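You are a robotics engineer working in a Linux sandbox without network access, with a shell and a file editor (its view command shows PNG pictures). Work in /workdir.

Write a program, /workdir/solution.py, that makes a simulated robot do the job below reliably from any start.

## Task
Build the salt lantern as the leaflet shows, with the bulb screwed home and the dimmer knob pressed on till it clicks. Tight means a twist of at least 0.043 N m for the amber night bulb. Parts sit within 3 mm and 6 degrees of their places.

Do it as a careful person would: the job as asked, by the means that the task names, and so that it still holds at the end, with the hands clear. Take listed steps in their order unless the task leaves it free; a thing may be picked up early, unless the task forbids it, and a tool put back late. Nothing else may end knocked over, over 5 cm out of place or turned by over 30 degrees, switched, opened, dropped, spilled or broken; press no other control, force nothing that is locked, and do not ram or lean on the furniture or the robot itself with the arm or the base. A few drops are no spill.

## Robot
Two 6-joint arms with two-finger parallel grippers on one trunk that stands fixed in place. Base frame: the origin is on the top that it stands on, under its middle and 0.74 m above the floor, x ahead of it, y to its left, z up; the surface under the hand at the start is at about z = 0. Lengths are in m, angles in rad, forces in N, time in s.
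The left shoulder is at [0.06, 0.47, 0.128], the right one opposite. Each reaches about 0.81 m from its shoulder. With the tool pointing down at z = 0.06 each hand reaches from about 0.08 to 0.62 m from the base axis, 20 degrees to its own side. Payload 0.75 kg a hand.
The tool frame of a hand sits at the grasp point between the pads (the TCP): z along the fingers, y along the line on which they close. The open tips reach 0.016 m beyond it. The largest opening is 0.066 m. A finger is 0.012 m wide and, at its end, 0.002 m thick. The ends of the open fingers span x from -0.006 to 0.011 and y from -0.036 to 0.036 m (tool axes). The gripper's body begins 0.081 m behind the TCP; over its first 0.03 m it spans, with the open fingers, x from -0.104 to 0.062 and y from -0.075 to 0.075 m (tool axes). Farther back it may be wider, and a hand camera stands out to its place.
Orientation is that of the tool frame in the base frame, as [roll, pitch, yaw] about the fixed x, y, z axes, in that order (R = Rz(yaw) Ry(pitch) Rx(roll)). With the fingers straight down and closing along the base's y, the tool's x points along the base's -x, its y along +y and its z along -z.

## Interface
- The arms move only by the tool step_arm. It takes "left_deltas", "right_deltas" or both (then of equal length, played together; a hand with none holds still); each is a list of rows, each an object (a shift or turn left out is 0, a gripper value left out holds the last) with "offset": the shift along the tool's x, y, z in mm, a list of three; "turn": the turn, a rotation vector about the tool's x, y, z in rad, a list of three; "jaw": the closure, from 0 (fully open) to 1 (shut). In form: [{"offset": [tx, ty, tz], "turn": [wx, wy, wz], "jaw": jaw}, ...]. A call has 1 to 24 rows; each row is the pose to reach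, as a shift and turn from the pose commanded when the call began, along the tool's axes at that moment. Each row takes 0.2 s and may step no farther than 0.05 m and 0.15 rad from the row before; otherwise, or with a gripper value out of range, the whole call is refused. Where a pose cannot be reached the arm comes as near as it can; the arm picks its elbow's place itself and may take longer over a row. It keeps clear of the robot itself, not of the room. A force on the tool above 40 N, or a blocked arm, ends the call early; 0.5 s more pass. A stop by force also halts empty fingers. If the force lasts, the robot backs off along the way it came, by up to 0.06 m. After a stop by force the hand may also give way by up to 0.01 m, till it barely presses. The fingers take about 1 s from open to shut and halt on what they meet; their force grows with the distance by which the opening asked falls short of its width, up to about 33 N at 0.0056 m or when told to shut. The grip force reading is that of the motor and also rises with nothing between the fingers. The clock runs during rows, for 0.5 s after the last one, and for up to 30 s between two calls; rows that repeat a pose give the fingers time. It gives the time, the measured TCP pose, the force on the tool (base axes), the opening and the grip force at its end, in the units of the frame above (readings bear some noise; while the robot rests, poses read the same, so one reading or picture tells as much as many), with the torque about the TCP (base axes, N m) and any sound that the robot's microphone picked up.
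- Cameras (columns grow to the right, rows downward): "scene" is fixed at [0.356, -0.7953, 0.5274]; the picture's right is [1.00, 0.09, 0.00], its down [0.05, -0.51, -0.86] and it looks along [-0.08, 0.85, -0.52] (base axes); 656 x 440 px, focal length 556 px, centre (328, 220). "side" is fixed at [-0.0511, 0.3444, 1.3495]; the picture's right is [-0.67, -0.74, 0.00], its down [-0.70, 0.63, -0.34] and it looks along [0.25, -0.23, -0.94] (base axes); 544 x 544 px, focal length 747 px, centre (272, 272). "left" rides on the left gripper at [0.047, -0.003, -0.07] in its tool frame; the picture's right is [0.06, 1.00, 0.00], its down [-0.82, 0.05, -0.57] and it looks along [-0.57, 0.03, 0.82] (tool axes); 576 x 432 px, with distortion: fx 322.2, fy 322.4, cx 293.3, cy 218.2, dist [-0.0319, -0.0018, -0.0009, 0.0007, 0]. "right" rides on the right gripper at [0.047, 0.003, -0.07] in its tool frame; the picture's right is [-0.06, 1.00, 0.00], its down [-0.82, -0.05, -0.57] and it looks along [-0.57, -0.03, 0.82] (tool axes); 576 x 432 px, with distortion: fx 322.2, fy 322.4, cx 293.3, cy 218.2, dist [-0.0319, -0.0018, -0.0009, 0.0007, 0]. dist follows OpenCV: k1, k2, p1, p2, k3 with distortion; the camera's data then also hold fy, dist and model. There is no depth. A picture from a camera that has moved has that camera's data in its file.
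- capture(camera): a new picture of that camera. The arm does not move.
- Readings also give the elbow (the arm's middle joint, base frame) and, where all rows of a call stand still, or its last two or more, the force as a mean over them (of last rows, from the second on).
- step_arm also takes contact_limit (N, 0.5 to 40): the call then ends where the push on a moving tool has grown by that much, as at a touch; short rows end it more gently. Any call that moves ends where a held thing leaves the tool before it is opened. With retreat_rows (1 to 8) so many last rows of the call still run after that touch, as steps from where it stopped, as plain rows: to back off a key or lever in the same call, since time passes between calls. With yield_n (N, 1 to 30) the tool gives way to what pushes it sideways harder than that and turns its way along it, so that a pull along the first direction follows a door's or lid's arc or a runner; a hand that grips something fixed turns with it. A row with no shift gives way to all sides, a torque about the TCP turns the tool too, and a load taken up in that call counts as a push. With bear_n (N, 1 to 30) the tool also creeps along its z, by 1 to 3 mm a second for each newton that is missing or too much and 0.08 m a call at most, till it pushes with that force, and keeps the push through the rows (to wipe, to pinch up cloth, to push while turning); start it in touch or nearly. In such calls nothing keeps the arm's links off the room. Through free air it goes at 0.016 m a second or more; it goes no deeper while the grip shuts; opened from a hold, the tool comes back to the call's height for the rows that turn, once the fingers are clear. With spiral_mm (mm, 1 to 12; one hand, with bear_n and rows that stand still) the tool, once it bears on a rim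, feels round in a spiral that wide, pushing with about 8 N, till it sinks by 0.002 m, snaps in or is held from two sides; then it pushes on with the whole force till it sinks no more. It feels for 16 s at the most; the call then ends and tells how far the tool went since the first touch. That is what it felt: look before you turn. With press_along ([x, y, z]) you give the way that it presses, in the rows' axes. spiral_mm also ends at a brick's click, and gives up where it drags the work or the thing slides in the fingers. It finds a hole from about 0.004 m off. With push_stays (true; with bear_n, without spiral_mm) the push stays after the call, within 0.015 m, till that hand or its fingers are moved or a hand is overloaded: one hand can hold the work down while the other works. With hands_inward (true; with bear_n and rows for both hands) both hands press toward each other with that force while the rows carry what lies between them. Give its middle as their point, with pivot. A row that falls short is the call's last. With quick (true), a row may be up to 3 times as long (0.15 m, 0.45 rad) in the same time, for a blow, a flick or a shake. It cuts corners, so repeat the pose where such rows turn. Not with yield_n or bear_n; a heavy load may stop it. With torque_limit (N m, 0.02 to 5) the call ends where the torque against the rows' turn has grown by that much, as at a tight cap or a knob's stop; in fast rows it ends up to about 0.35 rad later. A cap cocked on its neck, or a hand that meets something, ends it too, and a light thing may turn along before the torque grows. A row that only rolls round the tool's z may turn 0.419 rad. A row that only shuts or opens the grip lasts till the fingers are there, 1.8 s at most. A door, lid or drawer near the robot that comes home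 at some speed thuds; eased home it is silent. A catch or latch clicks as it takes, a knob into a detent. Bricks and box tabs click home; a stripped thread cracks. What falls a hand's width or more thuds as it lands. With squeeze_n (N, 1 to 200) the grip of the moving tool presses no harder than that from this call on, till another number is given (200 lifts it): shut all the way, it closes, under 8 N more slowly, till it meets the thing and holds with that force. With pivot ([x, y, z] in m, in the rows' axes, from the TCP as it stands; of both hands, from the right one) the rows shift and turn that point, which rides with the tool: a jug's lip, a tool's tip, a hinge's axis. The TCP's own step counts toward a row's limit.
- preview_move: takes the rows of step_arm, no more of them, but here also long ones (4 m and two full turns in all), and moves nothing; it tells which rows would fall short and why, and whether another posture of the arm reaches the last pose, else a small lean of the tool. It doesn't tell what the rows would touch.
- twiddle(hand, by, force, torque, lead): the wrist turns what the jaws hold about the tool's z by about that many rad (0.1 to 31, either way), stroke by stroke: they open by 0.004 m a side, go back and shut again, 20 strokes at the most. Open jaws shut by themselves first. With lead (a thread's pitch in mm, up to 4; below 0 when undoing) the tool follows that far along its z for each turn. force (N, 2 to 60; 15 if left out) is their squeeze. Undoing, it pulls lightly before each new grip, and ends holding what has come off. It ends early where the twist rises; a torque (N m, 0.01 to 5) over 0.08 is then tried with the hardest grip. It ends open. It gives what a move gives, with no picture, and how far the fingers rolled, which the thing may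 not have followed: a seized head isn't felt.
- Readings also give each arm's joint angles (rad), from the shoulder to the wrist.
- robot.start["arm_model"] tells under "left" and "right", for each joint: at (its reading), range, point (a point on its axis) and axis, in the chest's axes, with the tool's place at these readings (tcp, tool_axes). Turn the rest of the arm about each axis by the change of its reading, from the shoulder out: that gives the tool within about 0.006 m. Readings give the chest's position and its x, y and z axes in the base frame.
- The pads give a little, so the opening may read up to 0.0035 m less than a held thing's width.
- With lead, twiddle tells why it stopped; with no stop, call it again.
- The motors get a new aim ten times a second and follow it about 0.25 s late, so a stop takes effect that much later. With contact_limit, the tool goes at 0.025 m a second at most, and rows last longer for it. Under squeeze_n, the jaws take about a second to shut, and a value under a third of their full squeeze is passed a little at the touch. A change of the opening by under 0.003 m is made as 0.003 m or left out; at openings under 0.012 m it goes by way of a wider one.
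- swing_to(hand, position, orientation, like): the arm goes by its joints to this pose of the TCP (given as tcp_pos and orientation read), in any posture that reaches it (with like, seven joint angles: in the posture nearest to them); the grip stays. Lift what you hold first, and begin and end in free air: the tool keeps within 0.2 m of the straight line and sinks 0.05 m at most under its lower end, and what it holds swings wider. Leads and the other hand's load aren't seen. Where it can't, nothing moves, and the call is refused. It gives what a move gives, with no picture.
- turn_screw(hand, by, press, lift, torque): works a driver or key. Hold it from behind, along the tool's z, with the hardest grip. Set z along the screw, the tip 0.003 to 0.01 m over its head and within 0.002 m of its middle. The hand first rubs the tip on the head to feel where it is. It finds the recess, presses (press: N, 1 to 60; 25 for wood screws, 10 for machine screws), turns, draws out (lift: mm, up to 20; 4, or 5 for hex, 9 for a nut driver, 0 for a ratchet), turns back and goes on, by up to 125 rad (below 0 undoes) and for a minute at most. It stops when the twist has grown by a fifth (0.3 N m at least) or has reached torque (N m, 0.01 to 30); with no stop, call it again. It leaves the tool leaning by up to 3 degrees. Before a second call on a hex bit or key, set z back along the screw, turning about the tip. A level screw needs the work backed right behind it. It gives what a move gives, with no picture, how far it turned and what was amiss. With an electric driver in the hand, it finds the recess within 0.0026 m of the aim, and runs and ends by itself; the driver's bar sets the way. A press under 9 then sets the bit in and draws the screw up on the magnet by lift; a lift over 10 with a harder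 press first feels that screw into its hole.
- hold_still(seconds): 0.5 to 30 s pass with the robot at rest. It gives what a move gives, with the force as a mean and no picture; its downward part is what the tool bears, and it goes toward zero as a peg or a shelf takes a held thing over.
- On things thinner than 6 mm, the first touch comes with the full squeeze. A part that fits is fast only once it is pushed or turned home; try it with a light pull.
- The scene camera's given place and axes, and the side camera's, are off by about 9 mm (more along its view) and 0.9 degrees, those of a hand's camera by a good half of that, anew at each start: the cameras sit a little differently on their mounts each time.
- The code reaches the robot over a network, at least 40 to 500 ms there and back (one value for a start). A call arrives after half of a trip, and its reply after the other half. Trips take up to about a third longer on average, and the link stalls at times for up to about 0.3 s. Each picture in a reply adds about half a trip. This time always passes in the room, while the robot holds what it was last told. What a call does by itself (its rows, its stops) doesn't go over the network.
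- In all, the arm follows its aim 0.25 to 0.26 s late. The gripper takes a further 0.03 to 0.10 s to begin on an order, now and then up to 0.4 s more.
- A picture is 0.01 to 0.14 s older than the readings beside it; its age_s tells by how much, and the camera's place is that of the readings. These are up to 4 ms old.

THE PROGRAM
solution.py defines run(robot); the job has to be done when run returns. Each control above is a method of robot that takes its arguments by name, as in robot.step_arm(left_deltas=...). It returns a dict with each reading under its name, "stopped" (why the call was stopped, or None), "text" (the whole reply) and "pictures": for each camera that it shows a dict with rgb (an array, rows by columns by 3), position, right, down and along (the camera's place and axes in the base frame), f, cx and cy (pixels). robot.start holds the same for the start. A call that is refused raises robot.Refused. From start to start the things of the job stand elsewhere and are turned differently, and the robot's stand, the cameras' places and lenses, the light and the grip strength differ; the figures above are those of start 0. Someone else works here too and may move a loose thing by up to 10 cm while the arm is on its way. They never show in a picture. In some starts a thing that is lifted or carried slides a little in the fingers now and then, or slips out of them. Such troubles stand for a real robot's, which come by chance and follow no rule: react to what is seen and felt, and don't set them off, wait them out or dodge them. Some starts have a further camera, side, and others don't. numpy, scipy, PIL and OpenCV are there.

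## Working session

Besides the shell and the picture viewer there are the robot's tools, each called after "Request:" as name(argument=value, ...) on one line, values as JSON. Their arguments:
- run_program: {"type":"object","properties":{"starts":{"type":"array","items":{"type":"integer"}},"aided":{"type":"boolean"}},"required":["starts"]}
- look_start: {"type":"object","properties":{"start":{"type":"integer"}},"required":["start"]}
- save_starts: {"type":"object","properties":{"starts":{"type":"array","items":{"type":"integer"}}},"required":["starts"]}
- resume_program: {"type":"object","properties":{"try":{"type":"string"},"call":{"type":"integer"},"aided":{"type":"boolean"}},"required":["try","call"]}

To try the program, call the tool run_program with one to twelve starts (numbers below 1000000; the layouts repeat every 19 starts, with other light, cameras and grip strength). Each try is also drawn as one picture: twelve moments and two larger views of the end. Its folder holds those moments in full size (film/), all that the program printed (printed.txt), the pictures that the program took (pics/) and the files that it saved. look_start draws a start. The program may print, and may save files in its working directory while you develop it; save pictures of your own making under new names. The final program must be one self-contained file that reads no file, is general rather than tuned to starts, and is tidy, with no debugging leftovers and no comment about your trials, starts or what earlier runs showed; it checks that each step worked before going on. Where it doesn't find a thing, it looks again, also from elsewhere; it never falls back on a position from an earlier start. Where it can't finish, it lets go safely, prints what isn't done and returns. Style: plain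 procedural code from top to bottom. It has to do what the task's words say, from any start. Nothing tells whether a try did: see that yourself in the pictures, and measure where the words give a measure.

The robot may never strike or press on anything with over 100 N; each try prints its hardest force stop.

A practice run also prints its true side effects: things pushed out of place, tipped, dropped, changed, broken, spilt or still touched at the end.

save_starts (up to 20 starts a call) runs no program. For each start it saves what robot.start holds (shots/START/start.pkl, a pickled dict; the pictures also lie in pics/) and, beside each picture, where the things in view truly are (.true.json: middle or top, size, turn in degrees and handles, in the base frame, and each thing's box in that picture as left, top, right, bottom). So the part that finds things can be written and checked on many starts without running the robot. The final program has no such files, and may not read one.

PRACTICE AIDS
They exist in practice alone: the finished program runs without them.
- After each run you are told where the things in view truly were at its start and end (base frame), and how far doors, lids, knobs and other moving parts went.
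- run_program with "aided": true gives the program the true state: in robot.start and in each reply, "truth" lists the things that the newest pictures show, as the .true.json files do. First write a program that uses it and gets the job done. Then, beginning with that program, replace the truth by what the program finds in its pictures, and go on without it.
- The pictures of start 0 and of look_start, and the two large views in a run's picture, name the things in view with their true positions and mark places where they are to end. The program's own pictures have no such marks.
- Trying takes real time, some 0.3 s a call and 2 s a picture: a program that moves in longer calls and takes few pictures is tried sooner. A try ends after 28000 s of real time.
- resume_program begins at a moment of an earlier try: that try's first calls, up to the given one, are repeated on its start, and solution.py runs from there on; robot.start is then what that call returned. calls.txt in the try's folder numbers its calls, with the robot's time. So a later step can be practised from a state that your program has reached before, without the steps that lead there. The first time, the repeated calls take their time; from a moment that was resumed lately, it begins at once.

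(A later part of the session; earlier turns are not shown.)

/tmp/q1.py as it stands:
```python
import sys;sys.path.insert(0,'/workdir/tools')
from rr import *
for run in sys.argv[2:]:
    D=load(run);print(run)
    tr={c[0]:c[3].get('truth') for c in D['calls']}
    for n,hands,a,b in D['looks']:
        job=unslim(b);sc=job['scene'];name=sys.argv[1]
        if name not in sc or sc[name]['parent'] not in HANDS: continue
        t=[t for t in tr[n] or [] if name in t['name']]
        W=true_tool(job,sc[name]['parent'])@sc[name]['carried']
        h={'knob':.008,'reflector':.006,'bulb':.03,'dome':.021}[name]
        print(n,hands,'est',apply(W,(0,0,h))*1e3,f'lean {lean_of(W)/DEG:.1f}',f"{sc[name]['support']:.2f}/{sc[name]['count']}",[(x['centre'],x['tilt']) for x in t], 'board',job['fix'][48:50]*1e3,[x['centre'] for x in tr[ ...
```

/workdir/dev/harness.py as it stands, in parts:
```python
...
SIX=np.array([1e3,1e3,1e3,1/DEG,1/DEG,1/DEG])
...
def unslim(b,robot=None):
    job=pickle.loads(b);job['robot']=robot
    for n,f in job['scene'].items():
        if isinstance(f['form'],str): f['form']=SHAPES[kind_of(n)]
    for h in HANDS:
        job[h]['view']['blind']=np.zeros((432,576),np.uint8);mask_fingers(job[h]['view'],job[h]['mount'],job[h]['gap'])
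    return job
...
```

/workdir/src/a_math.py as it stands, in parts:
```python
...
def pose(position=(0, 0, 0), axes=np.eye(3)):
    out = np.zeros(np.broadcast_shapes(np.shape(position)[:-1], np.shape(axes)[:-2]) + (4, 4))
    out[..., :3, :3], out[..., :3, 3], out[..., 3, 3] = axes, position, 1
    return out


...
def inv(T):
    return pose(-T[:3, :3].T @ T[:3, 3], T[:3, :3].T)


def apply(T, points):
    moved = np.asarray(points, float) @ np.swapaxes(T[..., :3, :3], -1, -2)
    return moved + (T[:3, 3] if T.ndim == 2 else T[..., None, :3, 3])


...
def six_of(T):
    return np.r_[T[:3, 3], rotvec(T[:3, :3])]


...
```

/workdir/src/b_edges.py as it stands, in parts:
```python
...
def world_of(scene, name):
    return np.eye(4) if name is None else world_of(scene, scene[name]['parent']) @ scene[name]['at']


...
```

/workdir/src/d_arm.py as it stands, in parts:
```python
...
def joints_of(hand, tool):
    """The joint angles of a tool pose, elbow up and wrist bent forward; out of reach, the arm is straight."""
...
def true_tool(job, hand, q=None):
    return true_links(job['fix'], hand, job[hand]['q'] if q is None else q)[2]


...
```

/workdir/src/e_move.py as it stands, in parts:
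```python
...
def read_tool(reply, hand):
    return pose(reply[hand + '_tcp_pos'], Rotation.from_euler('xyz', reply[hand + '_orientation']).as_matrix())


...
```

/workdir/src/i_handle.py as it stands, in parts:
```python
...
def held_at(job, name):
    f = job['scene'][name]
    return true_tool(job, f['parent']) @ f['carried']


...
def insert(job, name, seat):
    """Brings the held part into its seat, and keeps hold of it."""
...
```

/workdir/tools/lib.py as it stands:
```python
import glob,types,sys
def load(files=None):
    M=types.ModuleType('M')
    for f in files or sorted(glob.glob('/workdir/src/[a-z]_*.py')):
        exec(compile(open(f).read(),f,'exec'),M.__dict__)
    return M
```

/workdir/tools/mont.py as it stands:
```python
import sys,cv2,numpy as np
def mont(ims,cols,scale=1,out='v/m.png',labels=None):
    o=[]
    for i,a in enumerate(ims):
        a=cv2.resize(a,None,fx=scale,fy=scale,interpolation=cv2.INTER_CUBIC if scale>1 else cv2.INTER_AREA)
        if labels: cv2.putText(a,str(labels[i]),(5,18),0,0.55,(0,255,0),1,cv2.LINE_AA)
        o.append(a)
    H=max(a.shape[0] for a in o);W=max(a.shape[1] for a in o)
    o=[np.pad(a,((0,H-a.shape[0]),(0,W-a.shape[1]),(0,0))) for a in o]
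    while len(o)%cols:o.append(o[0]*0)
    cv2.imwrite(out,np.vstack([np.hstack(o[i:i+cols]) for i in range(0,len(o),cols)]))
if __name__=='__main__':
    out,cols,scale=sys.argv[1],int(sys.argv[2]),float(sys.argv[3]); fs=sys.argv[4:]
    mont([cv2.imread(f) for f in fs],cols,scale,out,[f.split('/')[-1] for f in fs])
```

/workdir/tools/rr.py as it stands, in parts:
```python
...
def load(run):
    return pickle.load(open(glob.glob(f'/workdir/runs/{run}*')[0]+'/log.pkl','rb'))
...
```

```bash
cd /workdir && cut -c1-170 runs/019_start3/log.txt | head -150
```

```text
[31] MARK step 1 cpu 10.99 wall 65.16
[33] PICK knob left tilt 0 z 11
[37]    eye knob [-0.2 -0.8 -1.3 -1.4  3.   0. ] 0.88/74
[39]    eye knob [ 0.   0.3  0.5  0.6 -0.7  0. ] 0.89/74
[42]    got [-0.5  0.  -0.7] F [-0.5  2.   1.9] gap 24.4
[44] look ('left',) [False] board:1.00/15 knob:0.91/45
[44]    look  off  slip [ 0.8  0.  -1.9  0.3  0.6 -0. ] 0.91/45
[47] look ('left',) [False] knob:0.91/45
[47]    look  off  slip [ 0.9  0.1 -2.1  0.2  0.9 -0. ] 0.91/45
[47] PICK knob right tilt 120 z 11
[51]    eye knob [ 1.8 -3.3 -1.   0.2 -1.  -0. ] 0.89/18
[53]    eye knob [ 0.3  0.3 -0.1 -0.1 -0.6 -0. ] 0.89/18
[56]    got [-0.3  0.   0.9] F [-0.5 -1.2  1.5] gap 24.4
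[59]    look  off  slip [-0.  0. -0.  0.  0.  0.] 0.90/10
[65]    look  off  slip [-0.  0. -0.  0.  0.  0.] 0.80/10
[65] PICK knob left tilt 0 z 11
[69] look ('left',) [False] board:0.91/34 knob:0.36/55
[69]    eye knob [2.  4.4 1.2 0.4 0.2 0. ] 0.84/55
[71] look ('left',) [False] board:0.97/38
[71]    eye knob [-0.6  0.3  0.2 -0.4  0.9 -0. ] 0.89/56
[74]    got [-0.7  0.  -1.1] F [-0.5  5.2 -0.1] gap 24.4
[77]    look  off  slip [ 1.6 -0.   0.1 -0.2  0.2  0. ] 0.91/47
[78] MARK knob held cpu 17.86 wall 199.71
[81]    carry off [-0.3  0.1 -0.4  0.   0.2  0.1] F [-0.5  2.7  0.6] gap 24.4
[82]    carry off [-0.6 -1.2 -0.1 -0.1  0.3  0. ] F [-0.9  2.3  0.1] gap 24.4
[84]    look  off [ 1.2 -0.9 -0.5 -0.3 -0.2 -0.1] slip [ 1.4 -0.1  0.4  0.1  0.   0. ] 0.94/52
[85]    carry off [ 5.6  0.3  2.7 -0.2 -0.3 -0.4] F [-5.3  5.5  8.1] gap 24.4
[87]    look  off [ 0.3  0.7  6.4 -0.8 29.1 -0.2] slip [ 3.  -0.2 -2.3  0.9 29.6 -0.2] 0.95/37
[87] ENTER knob False -0.42
[88] SETBACK knob the knob has swung in the fingers
[88] MARK step 2 cpu 19.26 wall 233.24
[93]    look  off  slip [ 3.3 -0.2 -2.7  1.  30.2 -0.2] 0.86/36
[93] PICK knob right tilt 105 z 11
[96]    eye knob [ 1.9 -0.9 -0.4  0.   0.7 -0. ] 0.79/14
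[98]    eye knob [-0.1 -0.1  0.3 -0.1  0.7  0. ] 0.61/18
[101]    got [ 1.1  0.  -0.9] F [ 0.3 -0.3  1.6] gap 24.6
[104]    look  off  slip [ 1.7  0.6 -0.2  0.3  5.8 -0.9] 0.90/29
[108]    look  off  slip [ 2.   0.4 -0.9  0.3  6.4 -1.2] 0.97/30
[108] PICK knob left tilt 0 z 11
[112]    eye knob [ 2.3 -1.9 -1.3  2.  -1.3 -0. ] 0.82/60
[114]    eye knob [ 0.1  0.1 -0.3  0.1 -0.2 -0. ] 0.88/56
[117]    got [-0.1  0.  -0.8] F [ 0.  -0.5  0.8] gap 24.4
[120]    look  off  slip [ 0.3  0.1 -1.4  0.8 -1.3  0. ] 0.93/46
[124] look ('left',) [False] knob:0.82/45
[124]    look  off  slip [ 0.5 -0.  -1.8  1.3 -1.  -0. ] 0.82/45
[124] PICK knob right tilt 120 z 11
[128]    eye knob [-0.4  1.1 -0.5 -0.   0.   0. ] 0.80/20
[130]    eye knob [ 0.1  0.  -0.2  0.1  0.2  0. ] 0.85/20
[133]    got [0.6 0.  0.6] F [-0.3 -3.2  0.1] gap 24.6
[136]    look  off  slip [-0. -0.  0.  0.  0.  0.] 0.90/10
[138] SETBACK knob no grip was found that suits the knob
[138] MARK step 3 cpu 26.96 wall 401.44
[142]    look  off  slip [-0. -0.  0.  0.  0.  0.] 0.90/10
[142] PICK knob left tilt 0 z 11
[146] look ('left',) [False] board:0.90/29
[146]    eye knob [-1.5 -0.6  1.4  1.   0.7 -0. ] 0.85/54
[148] look ('left',) [False] board:0.94/31
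[148]    eye knob [-0.1  0.1 -0.2  0.4 -0.2 -0. ] 0.80/55
[151]    got [ 0.7  0.  -0.1] F [-0.8  5.1 -0.2] gap 24.4
[154] look ('left',) [False] board:0.97/40 knob:0.93/46
[154]    look  off  slip [ 0.5 -0.1 -0.1 -0.1  0.5  0. ] 0.93/46
[155] MARK knob held cpu 29.36 wall 455.92
[159]    carry off [ 0.1  0.9  0.1  0.1 -0.1  0.1] F [-0.6  2.8  0.8] gap 24.4
[160]    carry off [ 0.2  0.5 -0.8 -0.1  0.1 -0. ] F [-0.9  2.3  0.4] gap 24.4
[162]    look  off [-1.1 -0.1 -1.3 -0.5 -0.  -0.3] slip [ 0.3 -0.1  0.2 -0.1  0.4  0. ] 0.88/58
[163]    carry off [1.2 0.8 0.7 0.3 0.1 0.1] F [-0.8  3.4  0.4] gap 24.4
[165]    look  off [ 0.3 -0.4  0.8  0.2  0.3  0.2] slip [ 0.3 -0.1  0.2  0.   0.2 -0. ] 0.95/55
[165] ENTER knob True 5.15
[166]    carry off [ 1.3  0.8  2.5  0.2 -0.1  0.3] F [-0.5  2.8 13.9] gap 24.4
[168]    look  off [ 0.5 -0.2  2.4 -0.  -0.3  0.3] slip [ 0.3 -0.   0.2  0.1  0.3 -0. ] 0.91/56
[168] MARK knob in cpu 30.78 wall 495.20
[172] BUILT knob 0 [-0.1 -0.1  1.3  0.  -1.7 -0. ] 0.86/117
[172] MARK step 4 cpu 31.12 wall 502.89
[177]    eye knob [ 0.3 -0.5  0.3 -0.  -0.3  0. ] 0.95/55
[185]    press F [-0.1  0.8 15. ] gap 0.0
[186] SAYS step_arm None heard: snap
[186]    press F [ 0.9  0.4 15.7] gap 0.0
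[187] MARK step 5 cpu 31.34 wall 532.53
[187] PICK reflector left tilt 20 z 11
[190] look ('left',) [False] board:0.88/24 reflector:0.05/126
[190]    eye reflector [0. 0. 0. 0. 0. 0.] 0.05/126
[190] SETBACK reflector the reflector is not where it was
[190] MARK step 6 cpu 31.78 wall 537.90
[196] PICK reflector right tilt 20 z 11
[200]    eye reflector [ 0.   0.2  0.5 -0.1 -0.2 -0. ] 0.99/126
[202]    eye reflector [ 0.  -0.1  0.2 -0.1 -0.4 -0. ] 0.99/126
[205]    got [0.3 0.  0.2] F [-0.7  1.3  5.2] gap 50.4
[207]    look  off  slip [ 1.8 -0.  -0.2 -0.2  0.2 -0.1] 0.97/106
[207] MARK reflector held cpu 34.94 wall 574.39
[210]    carry off [-0.9 -1.5 -2.3 -0.   0.2 -0.2] F [-1.4 -4.2 -0.9] gap 50.4
[211]    carry off [-0.8  0.6  0.4 -0.1  0.   0. ] F [-2.4 -7.2 -2.7] gap 50.4
[213]    look  off [-2.6  1.3 -0.4 -0.2  0.6 -0. ] slip [ 1.8 -0.  -0.2 -0.2 -0.4 -0.1] 0.94/167
[214]    carry off [ -3.1  -0.3 -10.4  -0.6   1.    0.2] F [ 3.7  8.5 -1.4] gap 50.4
[215]    carry off [-1.  -0.7  0.1  0.1 -0.1 -0. ] F [-2.6 -6.4 -1.9] gap 50.4
[217]    look  off [-2.9 -0.7 -0.2  0.  -0.5 -0.1] slip [ 1.7 -0.1 -0.2 -0.2  0.2 -0.1] 0.92/167
[218]    carry off [ 2.5  3.1  3.5  0.3 -0.9  0. ] F [2.8 6.5 0.7] gap 50.4
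[219]    carry off [ 0.   0.8 -2.1 -0.1  0.3 -0.1] F [-2.6 -6.6 -1.3] gap 50.4
[221]    look  off [-2.   1.  -2.3 -0.2  0.2 -0.1] slip [ 1.7 -0.  -0.2 -0.2  0.3 -0.1] 0.92/167
[222]    carry off [ 0.9 -0.3  2.3  0.2 -0.4 -0.1] F [-1.6 -4.4 -0.6] gap 50.4
[224]    look  off [-0.8  0.   2.  -0.1 -0.2 -0.1] slip [ 1.7 -0.  -0.2 -0.4  0.2 -0.1] 0.88/159
[224] ENTER reflector True 6.01
[225]    carry off [ 0.6 -0.3  1.7 -0.1 -0.3  0.2] F [3.2 5.5 2.3] gap 50.1
[226]    carry off [ 0.1 -0.3  1.4  0.  -0.4  0.1] F [0.6 2.4 9.5] gap 49.5
[228]    look  off [-0.3 -0.1  1.7  0.4 -0.3  0.1] slip [ 3.4 -0.1 -0.2  0.1  0.3  0. ] 0.91/141
[228] MARK reflector in cpu 38.00 wall 629.06
[232] BUILT reflector 0 [-0.2 -0.5  0.5  0.1 -0.  -0. ] 0.95/183
[232] MARK step 7 cpu 38.36 wall 635.58
[236] PICK bulb right tilt -90 z 26
[240] look ('right',) [False] board:0.92/26
[240]    eye bulb [-0.1  0.6 -0.2  0.8 -1.4 -0. ] 0.91/81
[242] look ('right',) [False] board:0.96/24
[242]    eye bulb [-0.1  0.1 -0.1  0.1  0.3  0. ] 0.95/81
[245]    got [-0.3  0.  -0.6] F [0.4 0.5 2.6] gap 24.7
[247] look ('right',) [False] board:0.94/16 bulb:0.88/48
[247]    look  off  slip [-0.1 -0.2  0.2 -0.   0.2 -0. ] 0.88/48
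[250]    look  off  slip [ 0.4 -0.2 -0.7 -0.  -0.   0.1] 0.89/47
[250] PICK bulb left tilt 0 z 41
[254]    eye bulb [-0.2  0.5 -3.2  0.1  0.3 -0. ] 1.00/42
[256]    eye bulb [ 0.5  0.4  0.3 -0.1 -0.5  0. ] 0.95/42
[259]    got [-0.   0.   1.2] F [ 0.2 -0.7  1.2] gap 24.7
[262]    look  off  slip [ 0.3  0.1 -3.4  0.3  1.7 -0. ] 0.97/40
[264] MARK bulb held cpu 43.12 wall 719.36
[268]    carry off [-0.7 -1.2 -1.2 -0.1  0.1  0.3] F [-1.6  2.9 -1. ] gap 24.7
[269]    carry off [-0.4  0.1 -1.4  0.   0.1 -0.2] F [-1.6  2.7 -0.9] gap 24.7
[271]    look  off [-0.7 -0.8 -0.9 -0.7 -0.   0.2] slip [ 1.1  0.  -4.4  0.3  1.   0. ] 0.77/86
[272]    carry off [-0.8  1.1  0.7  0.2  0.   0.2] F [-3.3  3.7  1.4] gap 24.7
[274]    look  off [ 0.2 -0.5  0.6 -0.7 -0.5  0.1] slip [ 1.3 -0.1 -4.2 -0.   0.   0. ] 0.78/74
[274] ENTER bulb True 5.44
[274] MARK bulb in cpu 47.93 wall 756.96
[275]    press F [-2.7  3.4  6.4] gap 24.7
[275] depth [-0.7  0.7  0.4 -1.  -0.1  0.1]
[276]    press F [-2.1  3.3  8. ] gap 24.7
[276] depth [-0.7  0.7  0.4 -1.  -0.1  0.1]
[277]    press F [-2.3  3.7 11.2] gap 24.7
[277] depth [-0.7  0.8  0.4 -1.  -0.1  0.1]
[279]    look  off [-0.  -0.3  0.5 -0.3 -0.2  0. ] slip [ 1.1 -0.  -4.3  0.2  0.7 -0. ] 0.82/78
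[279]    truth [([0.342, 0.104, 0.086], 23.0, 0)]
[279] MARK pushed cpu 48.99 wall 775.27
[281] SAYS twiddle None fingers rolled: 7.994 | strokes: 4
[281] tw -4.77 F [-0.1  0.3 -0.4] gap 39.0 [-0.94, 0.45, 1.38, 0.08, 1.36, 0.94] 1, 0.3211, 0.372]
right_tcp_pos: [0.2658, -0.4231, 0.2707]
right_orientation: [-3.14, 0.18, 3.138]
right_force: [0.3, 0.8, -0.7]
right_mean force: [0.41, 0.35, -0.08]
right_wrist_torque: [0.02, -0.02, 0.01]
right_finger_gap: 0.0387
right_gripper_force: 0.0
right_joint angles: [0.272, -0.592, 0.0, 1.97, -0.049, 1.59, 0.269]
right_elbow: [-0.053, -0.5021, 0.4101]
chest position: [-0.0, -0.0001, 0.1279]
```

```bash
cd /workdir && grep -l spiral dev/*.py; python3 /tmp/q1.py reflector 019_start3 | cut -c1-200; cat > /tmp/q2.py <<'E'
import sys;sys.path.insert(0,'/workdir/tools')
from rr import *
D=load('019_start3')
for c in D['calls']:
    if 209<=c[0]<=226: print(c[0],c[1],np.array(c[3].get('right_tcp_pos',[0]))*1e3,np.array(c[3].get('right_joint angles',[0]))*1e3)
for n,h,a,b in D['looks']:
    if 209<=n<=228:
        for x in(a,b):
            j=unslim(x);print(n,apply(held_at(j,'reflector'),(0,0,0))*1e3,world_of(j['scene'],'plinth')[:3,3]*1e3,true_tool(j,'right')[:3,3]*1e3)
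E
python3 /tmp/q2.py
```

```text
dev/e3.py
019_start3
207 ('right',) est [ 297.1 -175.1   42.9] lean 0.6 0.97/106 [([0.301, -0.171, 0.042], 0)] board [356.8  91.2] [[0.358, 0.096, 0.011]]
213 ('right', 'left') est [338.2  98.9  75.6] lean 2.6 0.94/167 [([0.34, 0.103, 0.075], 3)] board [356.7  91.5] [[0.358, 0.096, 0.011]]
217 ('right', 'left') est [339.5  97.3  75.6] lean 3.6 0.92/167 [([0.341, 0.102, 0.075], 4)] board [356.7  91.5] [[0.358, 0.096, 0.011]]
221 ('right', 'left') est [338.9  99.3  73.6] lean 2.9 0.92/167 [([0.341, 0.103, 0.073], 3)] board [356.7  91.5] [[0.358, 0.096, 0.011]]
224 ('right', 'left') est [340.4  99.6  62. ] lean 0.2 0.88/159 [([0.342, 0.104, 0.061], 1)] board [356.8  91.5] [[0.358, 0.096, 0.011]]
228 ('right', 'left') est [340.9  99.9  42.7] lean 0.5 0.91/141 [([0.342, 0.104, 0.042], 0)] board [356.8  91.5] [[0.358, 0.096, 0.011]]
209 step_arm [337.2  99.4  97.6] [ 1131.   752.     0.   916.   -52.  1028. -2819.]
210 step_arm [334.3 100.   96.8] [ 1136.   752.     0.   915.   -52.  1031. -2819.]
211 step_arm [332.7 101.9  87.8] [ 1148.   794.     0.   860.   -80.  1080. -2806.]
212 capture [0.] [0.]
213 capture [0.] [0.]
214 step_arm [332.2  99.5  89.2] [ 1143.   757.     0.   930.   -65.  1021. -2812.]
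215 step_arm [333.9 100.2  87.9] [ 1145.   778.     0.   894.   -77.  1052. -2808.]
216 capture [0.] [0.]
217 capture [0.] [0.]
218 step_arm [333.3 104.  103.3] [ 1141.   749.     0.   904.   -56.  1026. -2813.]
219 step_arm [333.5 102.3  85.7] [ 1147.   803.     0.   848.   -77.  1091. -2806.]
220 capture [0.] [0.]
221 capture [0.] [0.]
222 step_arm [334.8 103.1  74.3] [ 1154.   855.     0.   780.  -103.  1143. -2803.]
223 capture [0.] [0.]
224 capture [0.] [0.]
225 step_arm [334.6 102.7  63.7] [ 1154.   857.     0.   815.  -103.  1108. -2805.]
226 step_arm [334.2 102.3  54.4] [ 1152.   860.     0.   840.  -103.  1082. -2801.]
213 [339.9 100.5  70.4] [340.9 100.7  36. ] [335.7  94.5  87.1]
213 [338.1  99.2  69.6] [340.9 100.3  36. ] [334.   93.4  86.4]
217 [340.8  99.1  70. ] [340.9 100.3  36. ] [336.6  93.   86.8]
217 [339.6  97.7  69.6] [340.9 100.3  36. ] [335.3  91.6  86.3]
221 [340.3 101.   68. ] [340.9 100.3  36. ] [336.2  95.1  84.7]
221 [338.8  99.6  67.7] [340.9 100.3  36. ] [334.7  93.8  84.5]
224 [341.8 100.8  56.3] [340.9 100.3  36. ] [337.5  95.7  73.4]
224 [340.4  99.7  56. ] [340.9 100.3  36. ] [336.2  94.5  73.1]
228 [341.2 100.2  36.4] [340.9 100.3  36. ] [337.   95.   53.5]
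228 [340.9 100.   36.7] [341.  100.3  36. ] [335.8  93.7  53.3]
```

```bash
cd /workdir && cat > /tmp/q3.py <<'E'
import sys;sys.path.insert(0,'/workdir/tools')
from rr import *
np.set_printoptions(precision=2)
for run in sys.argv[1:]:
    D=load(run);job=unslim(D['looks'][0][3]);last=None;rows={'left':[],'right':[]}
    for n,name,kw,r in D['calls']:
        if name!='capture': last=r;continue
        (h,p),=r['pictures'].items()
        if last is None: continue
        axes=np.column_stack([p['right'],p['down'],p['along']]);u,_,v=np.linalg.svd(axes)
        m=inv(read_tool(last,h))@pose(p['position'],u@v)
        d=six_of(m@inv(job[h]['given mount']))*SIX;rows[h].append(d)
        if len(sys.argv)==2 and 205<n<230: print(n,h,d,[k for k in r if k not in('pictures','truth','text')])
    for h in rows: a=np.array(rows[h]);print(run,h,len(a),np.median(a,0),a.std(0))
E
python3 /tmp/q3.py 019_start3; python3 /tmp/q3.py 018_start0 018_start1 018_start2 019_start0 019_start5
```

```text
207 right [-2.04  0.66 -0.46 -0.1   0.01  0.06] ['stopped', 'taken']
212 right [-1.89 -0.15 -0.52 -0.18 -0.13  0.04] ['stopped', 'taken']
213 left [-0.43 -0.32 -0.46 -0.2  -0.   -0.09] ['stopped', 'taken']
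216 right [-2.02  0.06 -0.24 -0.06 -0.1  -0.04] ['stopped', 'taken']
217 left [-0.59 -0.14 -0.31 -0.18 -0.07 -0.1 ] ['stopped', 'taken']
220 right [-1.85 -0.3  -0.59 -0.13 -0.08  0.04] ['stopped', 'taken']
221 left [-0.76  0.04 -0.4  -0.15 -0.02 -0.06] ['stopped', 'taken']
223 right [-1.82 -0.14 -0.37 -0.09 -0.12 -0.06] ['stopped', 'taken']
224 left [-0.72  0.08 -0.5  -0.1  -0.12 -0.03] ['stopped', 'taken']
227 right [-1.72 -0.1  -0.56 -0.13 -0.15 -0.03] ['stopped', 'taken']
228 left [-0.72  0.12 -0.44 -0.16 -0.07 -0.09] ['stopped', 'taken']
018_start0 left 67 [ 0.29  0.51  0.14  0.03  0.05 -0.01] [0.3  0.35 0.23 0.06 0.06 0.04]
018_start0 right 67 [-0.31  0.37 -0.28 -0.    0.05 -0.02] [0.81 0.71 0.58 0.06 0.07 0.05]
018_start1 left 62 [-0.1   0.68  0.26 -0.11 -0.02 -0.02] [0.33 0.37 0.19 0.05 0.05 0.04]
018_start1 right 64 [ 0.01  0.79 -0.47 -0.01  0.09  0.03] [0.84 0.95 0.71 0.05 0.04 0.04]
018_start2 left 47 [-0.52  0.01  0.18 -0.11  0.02 -0.01] [0.37 0.39 0.27 0.05 0.05 0.04]
018_start2 right 60 [-0.41 -0.9  -0.34 -0.02  0.06 -0.02] [0.66 0.7  0.23 0.06 0.04 0.03]
019_start0 left 10 [ 0.33  0.76  0.26  0.06  0.07 -0.01] [0.18 0.45 0.17 0.05 0.08 0.03]
019_start0 right 18 [-0.02  1.62  0.14  0.03  0.11  0.03] [0.57 0.77 0.4  0.06 0.07 0.05]
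019_start5 left 8 [-0.27 -0.26 -0.   -0.   -0.02 -0.01] [0.1  0.19 0.17 0.04 0.06 0.03]
019_start5 right 12 [-0.11 -0.06  0.07 -0.02  0.02  0.03] [0.45 0.49 0.48 0.05 0.05 0.03]Traceback (most recent call last):
  File "/tmp/q3.py", line 11, in <module>
    m=inv(read_tool(last,h))@pose(p['position'],u@v)
          ~~~~~~~~~^^^^^^^^
  File "/workdir/src/e_move.py", line 10, in read_tool
    return pose(reply[hand + '_tcp_pos'], Rotation.from_euler('xyz', reply[hand + '_orientation']).as_matrix())
                ~~~~~^^^^^^^^^^^^^^^^^^^
KeyError: 'scene_tcp_pos'
```

```bash
cd /workdir && cat > /tmp/q4.py <<'E'
import sys;sys.path.insert(0,'/workdir/tools')
from rr import *
np.set_printoptions(precision=2)
for run in sys.argv[1:]:
    D=load(run);last=None;rows={'left':[],'right':[]}
    for n,name,kw,r in D['calls']:
        if name!='capture': last=r;continue
        (h,p),=r['pictures'].items()
        if last is None or h not in rows: continue
        T=read_tool(last,h);a=np.array(last[h+'_joint angles']);q=a[[0,1,3,4,5,6]]
        rows[h].append((T,np.array(p['position']),q))
    for h in rows:
        T=np.array([r[0] for r in rows[h]]);c=np.array([r[1] for r in rows[h]]);q=np.array([r[2] for r in rows[h]])
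        A=np.concatenate([T[:,:3,:3],np.tile(np.eye(3),(len(T),1,1))],2).reshape(-1,6);b=(c-T[:,:3,3]).ravel()
        x=np.linalg.lstsq(A,b,rcond=None)[0];res=(b-A@x).reshape(-1,3)
        x0=np.linalg.lstsq(A[:,:3],b,rcond=None)[0];res0=(b-A[:,:3]@x0).reshape(-1,3)
        print(run,h,len(T),'mount',x[:3]*1e3,'base offset',x[3:]*1e3,'res',res.std(0)*1e3,'without',res0.std(0)*1e3)
        dq=joints_of(h,T)-q;print('    q(tcp)-q(read) mean',dq.mean(0)*1e3,'std',dq.std(0)*1e3)
E
python3 /tmp/q4.py 019_start3 018_start0 018_start1 018_start2 019_start0 019_start5
```

```text
019_start3 left 41 mount [ 47.24  -2.82 -69.97] base offset [-0.47 -0.19 -0.34] res [0.15 0.16 0.15] without [0.18 0.18 0.16]
    q(tcp)-q(read) mean [-2308.12     0.05    -0.21   263.85     0.24   425.07] std [ 520.44    0.86    1.26 1007.64    1.39 3472.4 ]
019_start3 right 46 mount [ 47.25   2.8  -70.01] base offset [-0.9  -0.18 -1.02] res [0.15 0.15 0.16] without [0.33 0.32 0.23]
    q(tcp)-q(read) mean [ 0.03 -0.48  0.09  0.   -0.13  0.56] std [0.68 0.77 1.31 1.29 1.29 1.31]
018_start0 left 67 mount [ 47.27  -2.84 -70.14] base offset [ 0.17 -0.54 -0.5 ] res [0.17 0.15 0.2 ] without [0.25 0.24 0.22]
    q(tcp)-q(read) mean [-1844.52    -0.16     0.04    29.86    -0.29  -191.53] std [ 597.83    0.92    1.34 1178.19    1.24 2672.78]
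018_start0 right 67 mount [ 47.21   2.81 -70.01] base offset [ 0.01 -1.01 -1.01] res [0.17 0.18 0.15] without [0.44 0.31 0.24]
    q(tcp)-q(read) mean [-0.01  0.16 -1.04 -0.49  0.39  0.79] std [0.66 2.58 5.1  0.99 2.94 1.19]
018_start1 left 62 mount [ 47.3   -2.84 -70.05] base offset [ 0.18 -0.48 -0.41] res [0.14 0.14 0.18] without [0.2  0.22 0.2 ]
    q(tcp)-q(read) mean [-1961.98     0.01    -0.09  -122.28    -0.09   489.44] std [ 540.73    0.74    1.06 1077.5     1.23 2723.45]
018_start1 right 64 mount [ 47.25   2.85 -70.03] base offset [ 0.18 -1.06 -1.1 ] res [0.14 0.15 0.17] without [0.31 0.34 0.22]
    q(tcp)-q(read) mean [-0.11  0.33 -1.1   0.22  0.64  0.66] std [0.63 4.04 7.79 1.22 4.29 1.41]
018_start2 left 47 mount [ 47.22  -2.81 -70.05] base offset [-0.51 -0.05 -0.48] res [0.18 0.16 0.15] without [0.21 0.23 0.2 ]
    q(tcp)-q(read) mean [-2163.78    -0.17     0.14   194.17    -0.24    45.54] std [ 644.46    0.86    1.4  1245.06    1.58 2798.67]
018_start2 right 60 mount [ 47.28   2.85 -69.88] base offset [-1.04  0.11 -0.95] res [0.18 0.16 0.16] without [0.48 0.42 0.25]
    q(tcp)-q(read) mean [ 0.16  0.   -0.09 -0.16  0.1   1.  ] std [0.6  1.3  2.5  0.85 1.74 1.06]
019_start0 left 10 mount [ 47.33  -2.84 -70.04] base offset [ 0.04 -0.52 -0.54] res [0.11 0.19 0.18] without [0.27 0.3  0.16]
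    q(tcp)-q(read) mean [-1849.98     0.01    -0.46  -383.9      0.25  1214.8 ] std [ 902.08    0.79    1.13 1320.11    0.95 2218.7 ]
019_start0 right 18 mount [ 47.39   2.84 -70.23] base offset [ 0.01 -0.95 -1.31] res [0.15 0.14 0.16] without [0.35 0.42 0.2 ]
    q(tcp)-q(read) mean [-0.12 -0.35 -0.35  0.58  0.39 -0.25] std [0.79 1.02 1.36 1.05 0.86 1.15]
019_start5 left 8 mount [ 47.42  -2.65 -70.14] base offset [ 0.63 -0.65 -0.59] res [0.12 0.16 0.1 ] without [0.14 0.2  0.2 ]
    q(tcp)-q(read) mean [-2089.41    -0.16     0.31  -420.5     -0.28 -2393.01] std [536.93   1.     1.1  700.33   0.6  448.52]
019_start5 right 12 mount [ 47.26   2.87 -69.86] base offset [ 0.54 -1.09 -1.1 ] res [0.12 0.11 0.09] without [0.62 0.15 0.33]
    q(tcp)-q(read) mean [ 0.35  0.24 -0.17 -1.08  0.36  1.5 ] std [0.72 1.08 1.38 1.13 0.93 1.26]
```

```bash
cd /workdir && cut -c1-170 runs/019_start0/log.txt | head -40
```

```text
[34] MARK step 1 cpu 10.51 wall 74.27
[34] PICK knob right tilt 0 z 11
[38] look ('right',) [False] board:0.97/32 reflector:0.61/64 bulb:0.63/78 knob:0.00/73
[38]    eye knob [0. 0. 0. 0. 0. 0.] 0.00/73
[38] SETBACK knob the knob is not where it was
[38] MARK step 2 cpu 11.10 wall 83.86
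[40] PICK knob right tilt 20 z 11
[43]    eye knob [ 0.  -2.8 -0.1  0.2 -0.3  0. ] 0.64/39
[45]    eye knob [ 0.   0.6  0.   0.  -0.2 -0. ] 0.50/40
[48]    got [-2.   0.   0.3] F [-1.1 -0.7 -0. ] gap 23.1
[50]    look  off  slip [-0. -0.  0.  0.  0.  0.] 0.02/44
[50] MARK knob held cpu 14.21 wall 109.79
[55]    carry off [-0.2  0.8 -1.5  0.   0.3 -0.2] F [-0.8 -5.3 -0.3] gap 22.9
[56]    carry off [ 0.1 -0.1  0.2  0.1  0.2 -0.2] F [-0.2 -4.5 -0.6] gap 22.9
[58]    look  off [ 0.4 -1.1  0.  -0.   0.1 -0.1] slip [-0. -0.  0.  0.  0.  0.] 0.17/70
[58] SETBACK knob the knob is not seen in the hand
[58] MARK step 3 cpu 16.04 wall 134.56
[58] MARK knob held cpu 16.06 wall 134.58
[64]    carry off [-1.  -0.1  2.  -0.  -0.1 -0.1] F [-0.6 -0.6 -0.8] gap 22.9
[65]    carry off [-0.1 -0.  -2.3 -0.1  0.1  0.3] F [-0.6 -4.4 -0.3] gap 22.9
[67]    look  off [ 0.4 -1.4 -2.4 -0.  -0.   0.2] slip [-0. -0.  0.  0.  0.  0.] 0.13/47
[67] SETBACK knob the knob is not seen in the hand
[67] MARK step 4 cpu 17.41 wall 161.06
[67] MARK knob held cpu 17.43 wall 161.08
[74]    carry off [-0.  -0.2 -1.7 -0.2 -0.1 -0.1] F [-0.9 -5.6 -0.8] gap 22.9
[75]    carry off [-0.3 -0.2 -1.1 -0.1  0.1  0.2] F [-1.1 -5.3 -1.1] gap 22.9
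[77]    look  off [ 0.5 -1.8 -1.4  0.   0.1  0.2] slip [-0. -0.  0.  0.  0.  0.] 0.16/44
[77] SETBACK knob the knob is not seen in the hand
[77] MARK step 5 cpu 20.05 wall 195.11
[77] MARK knob held cpu 20.07 wall 195.13
[83]    carry off [-0.9 -1.3 -1.3 -0.2  0.   0. ] F [-1.7 -5.1  0.4] gap 22.6
[84]    carry off [-0.8  0.3 -0.5 -0.1  0.1 -0.1] F [-1.6 -5.7 -1.3] gap 22.6
[86]    look  off [-0.2 -1.2 -0.6  0.   0.  -0.1] slip [-0. -0.  0.  0.  0.  0.] 0.15/68
[86] SETBACK knob the knob is not seen in the hand
[86] MARK step 6 cpu 21.35 wall 227.14
[86] MARK knob held cpu 21.37 wall 227.15
[92]    carry off [ 0.2 -0.1 -1.4 -0.1  0.2 -0.1] F [ 0.8  1.7 -0.7] gap 22.6
[93]    carry off [-0.8  0.1 -0.4  0.   0.   0.1] F [-0.9 -5.2 -0.1] gap 22.6
[95]    look  off [-0.4 -1.6 -0.2  0.1 -0.   0.1] slip [-0. -0.  0.  0.  0.  0.] 0.11/46
[95] SETBACK knob the knob is not seen in the hand
```

```bash
cd /workdir && python3 tools/rr.py 019_start0 38 40 43 -c 2 -s 1.2
```

```text
(no output)
```

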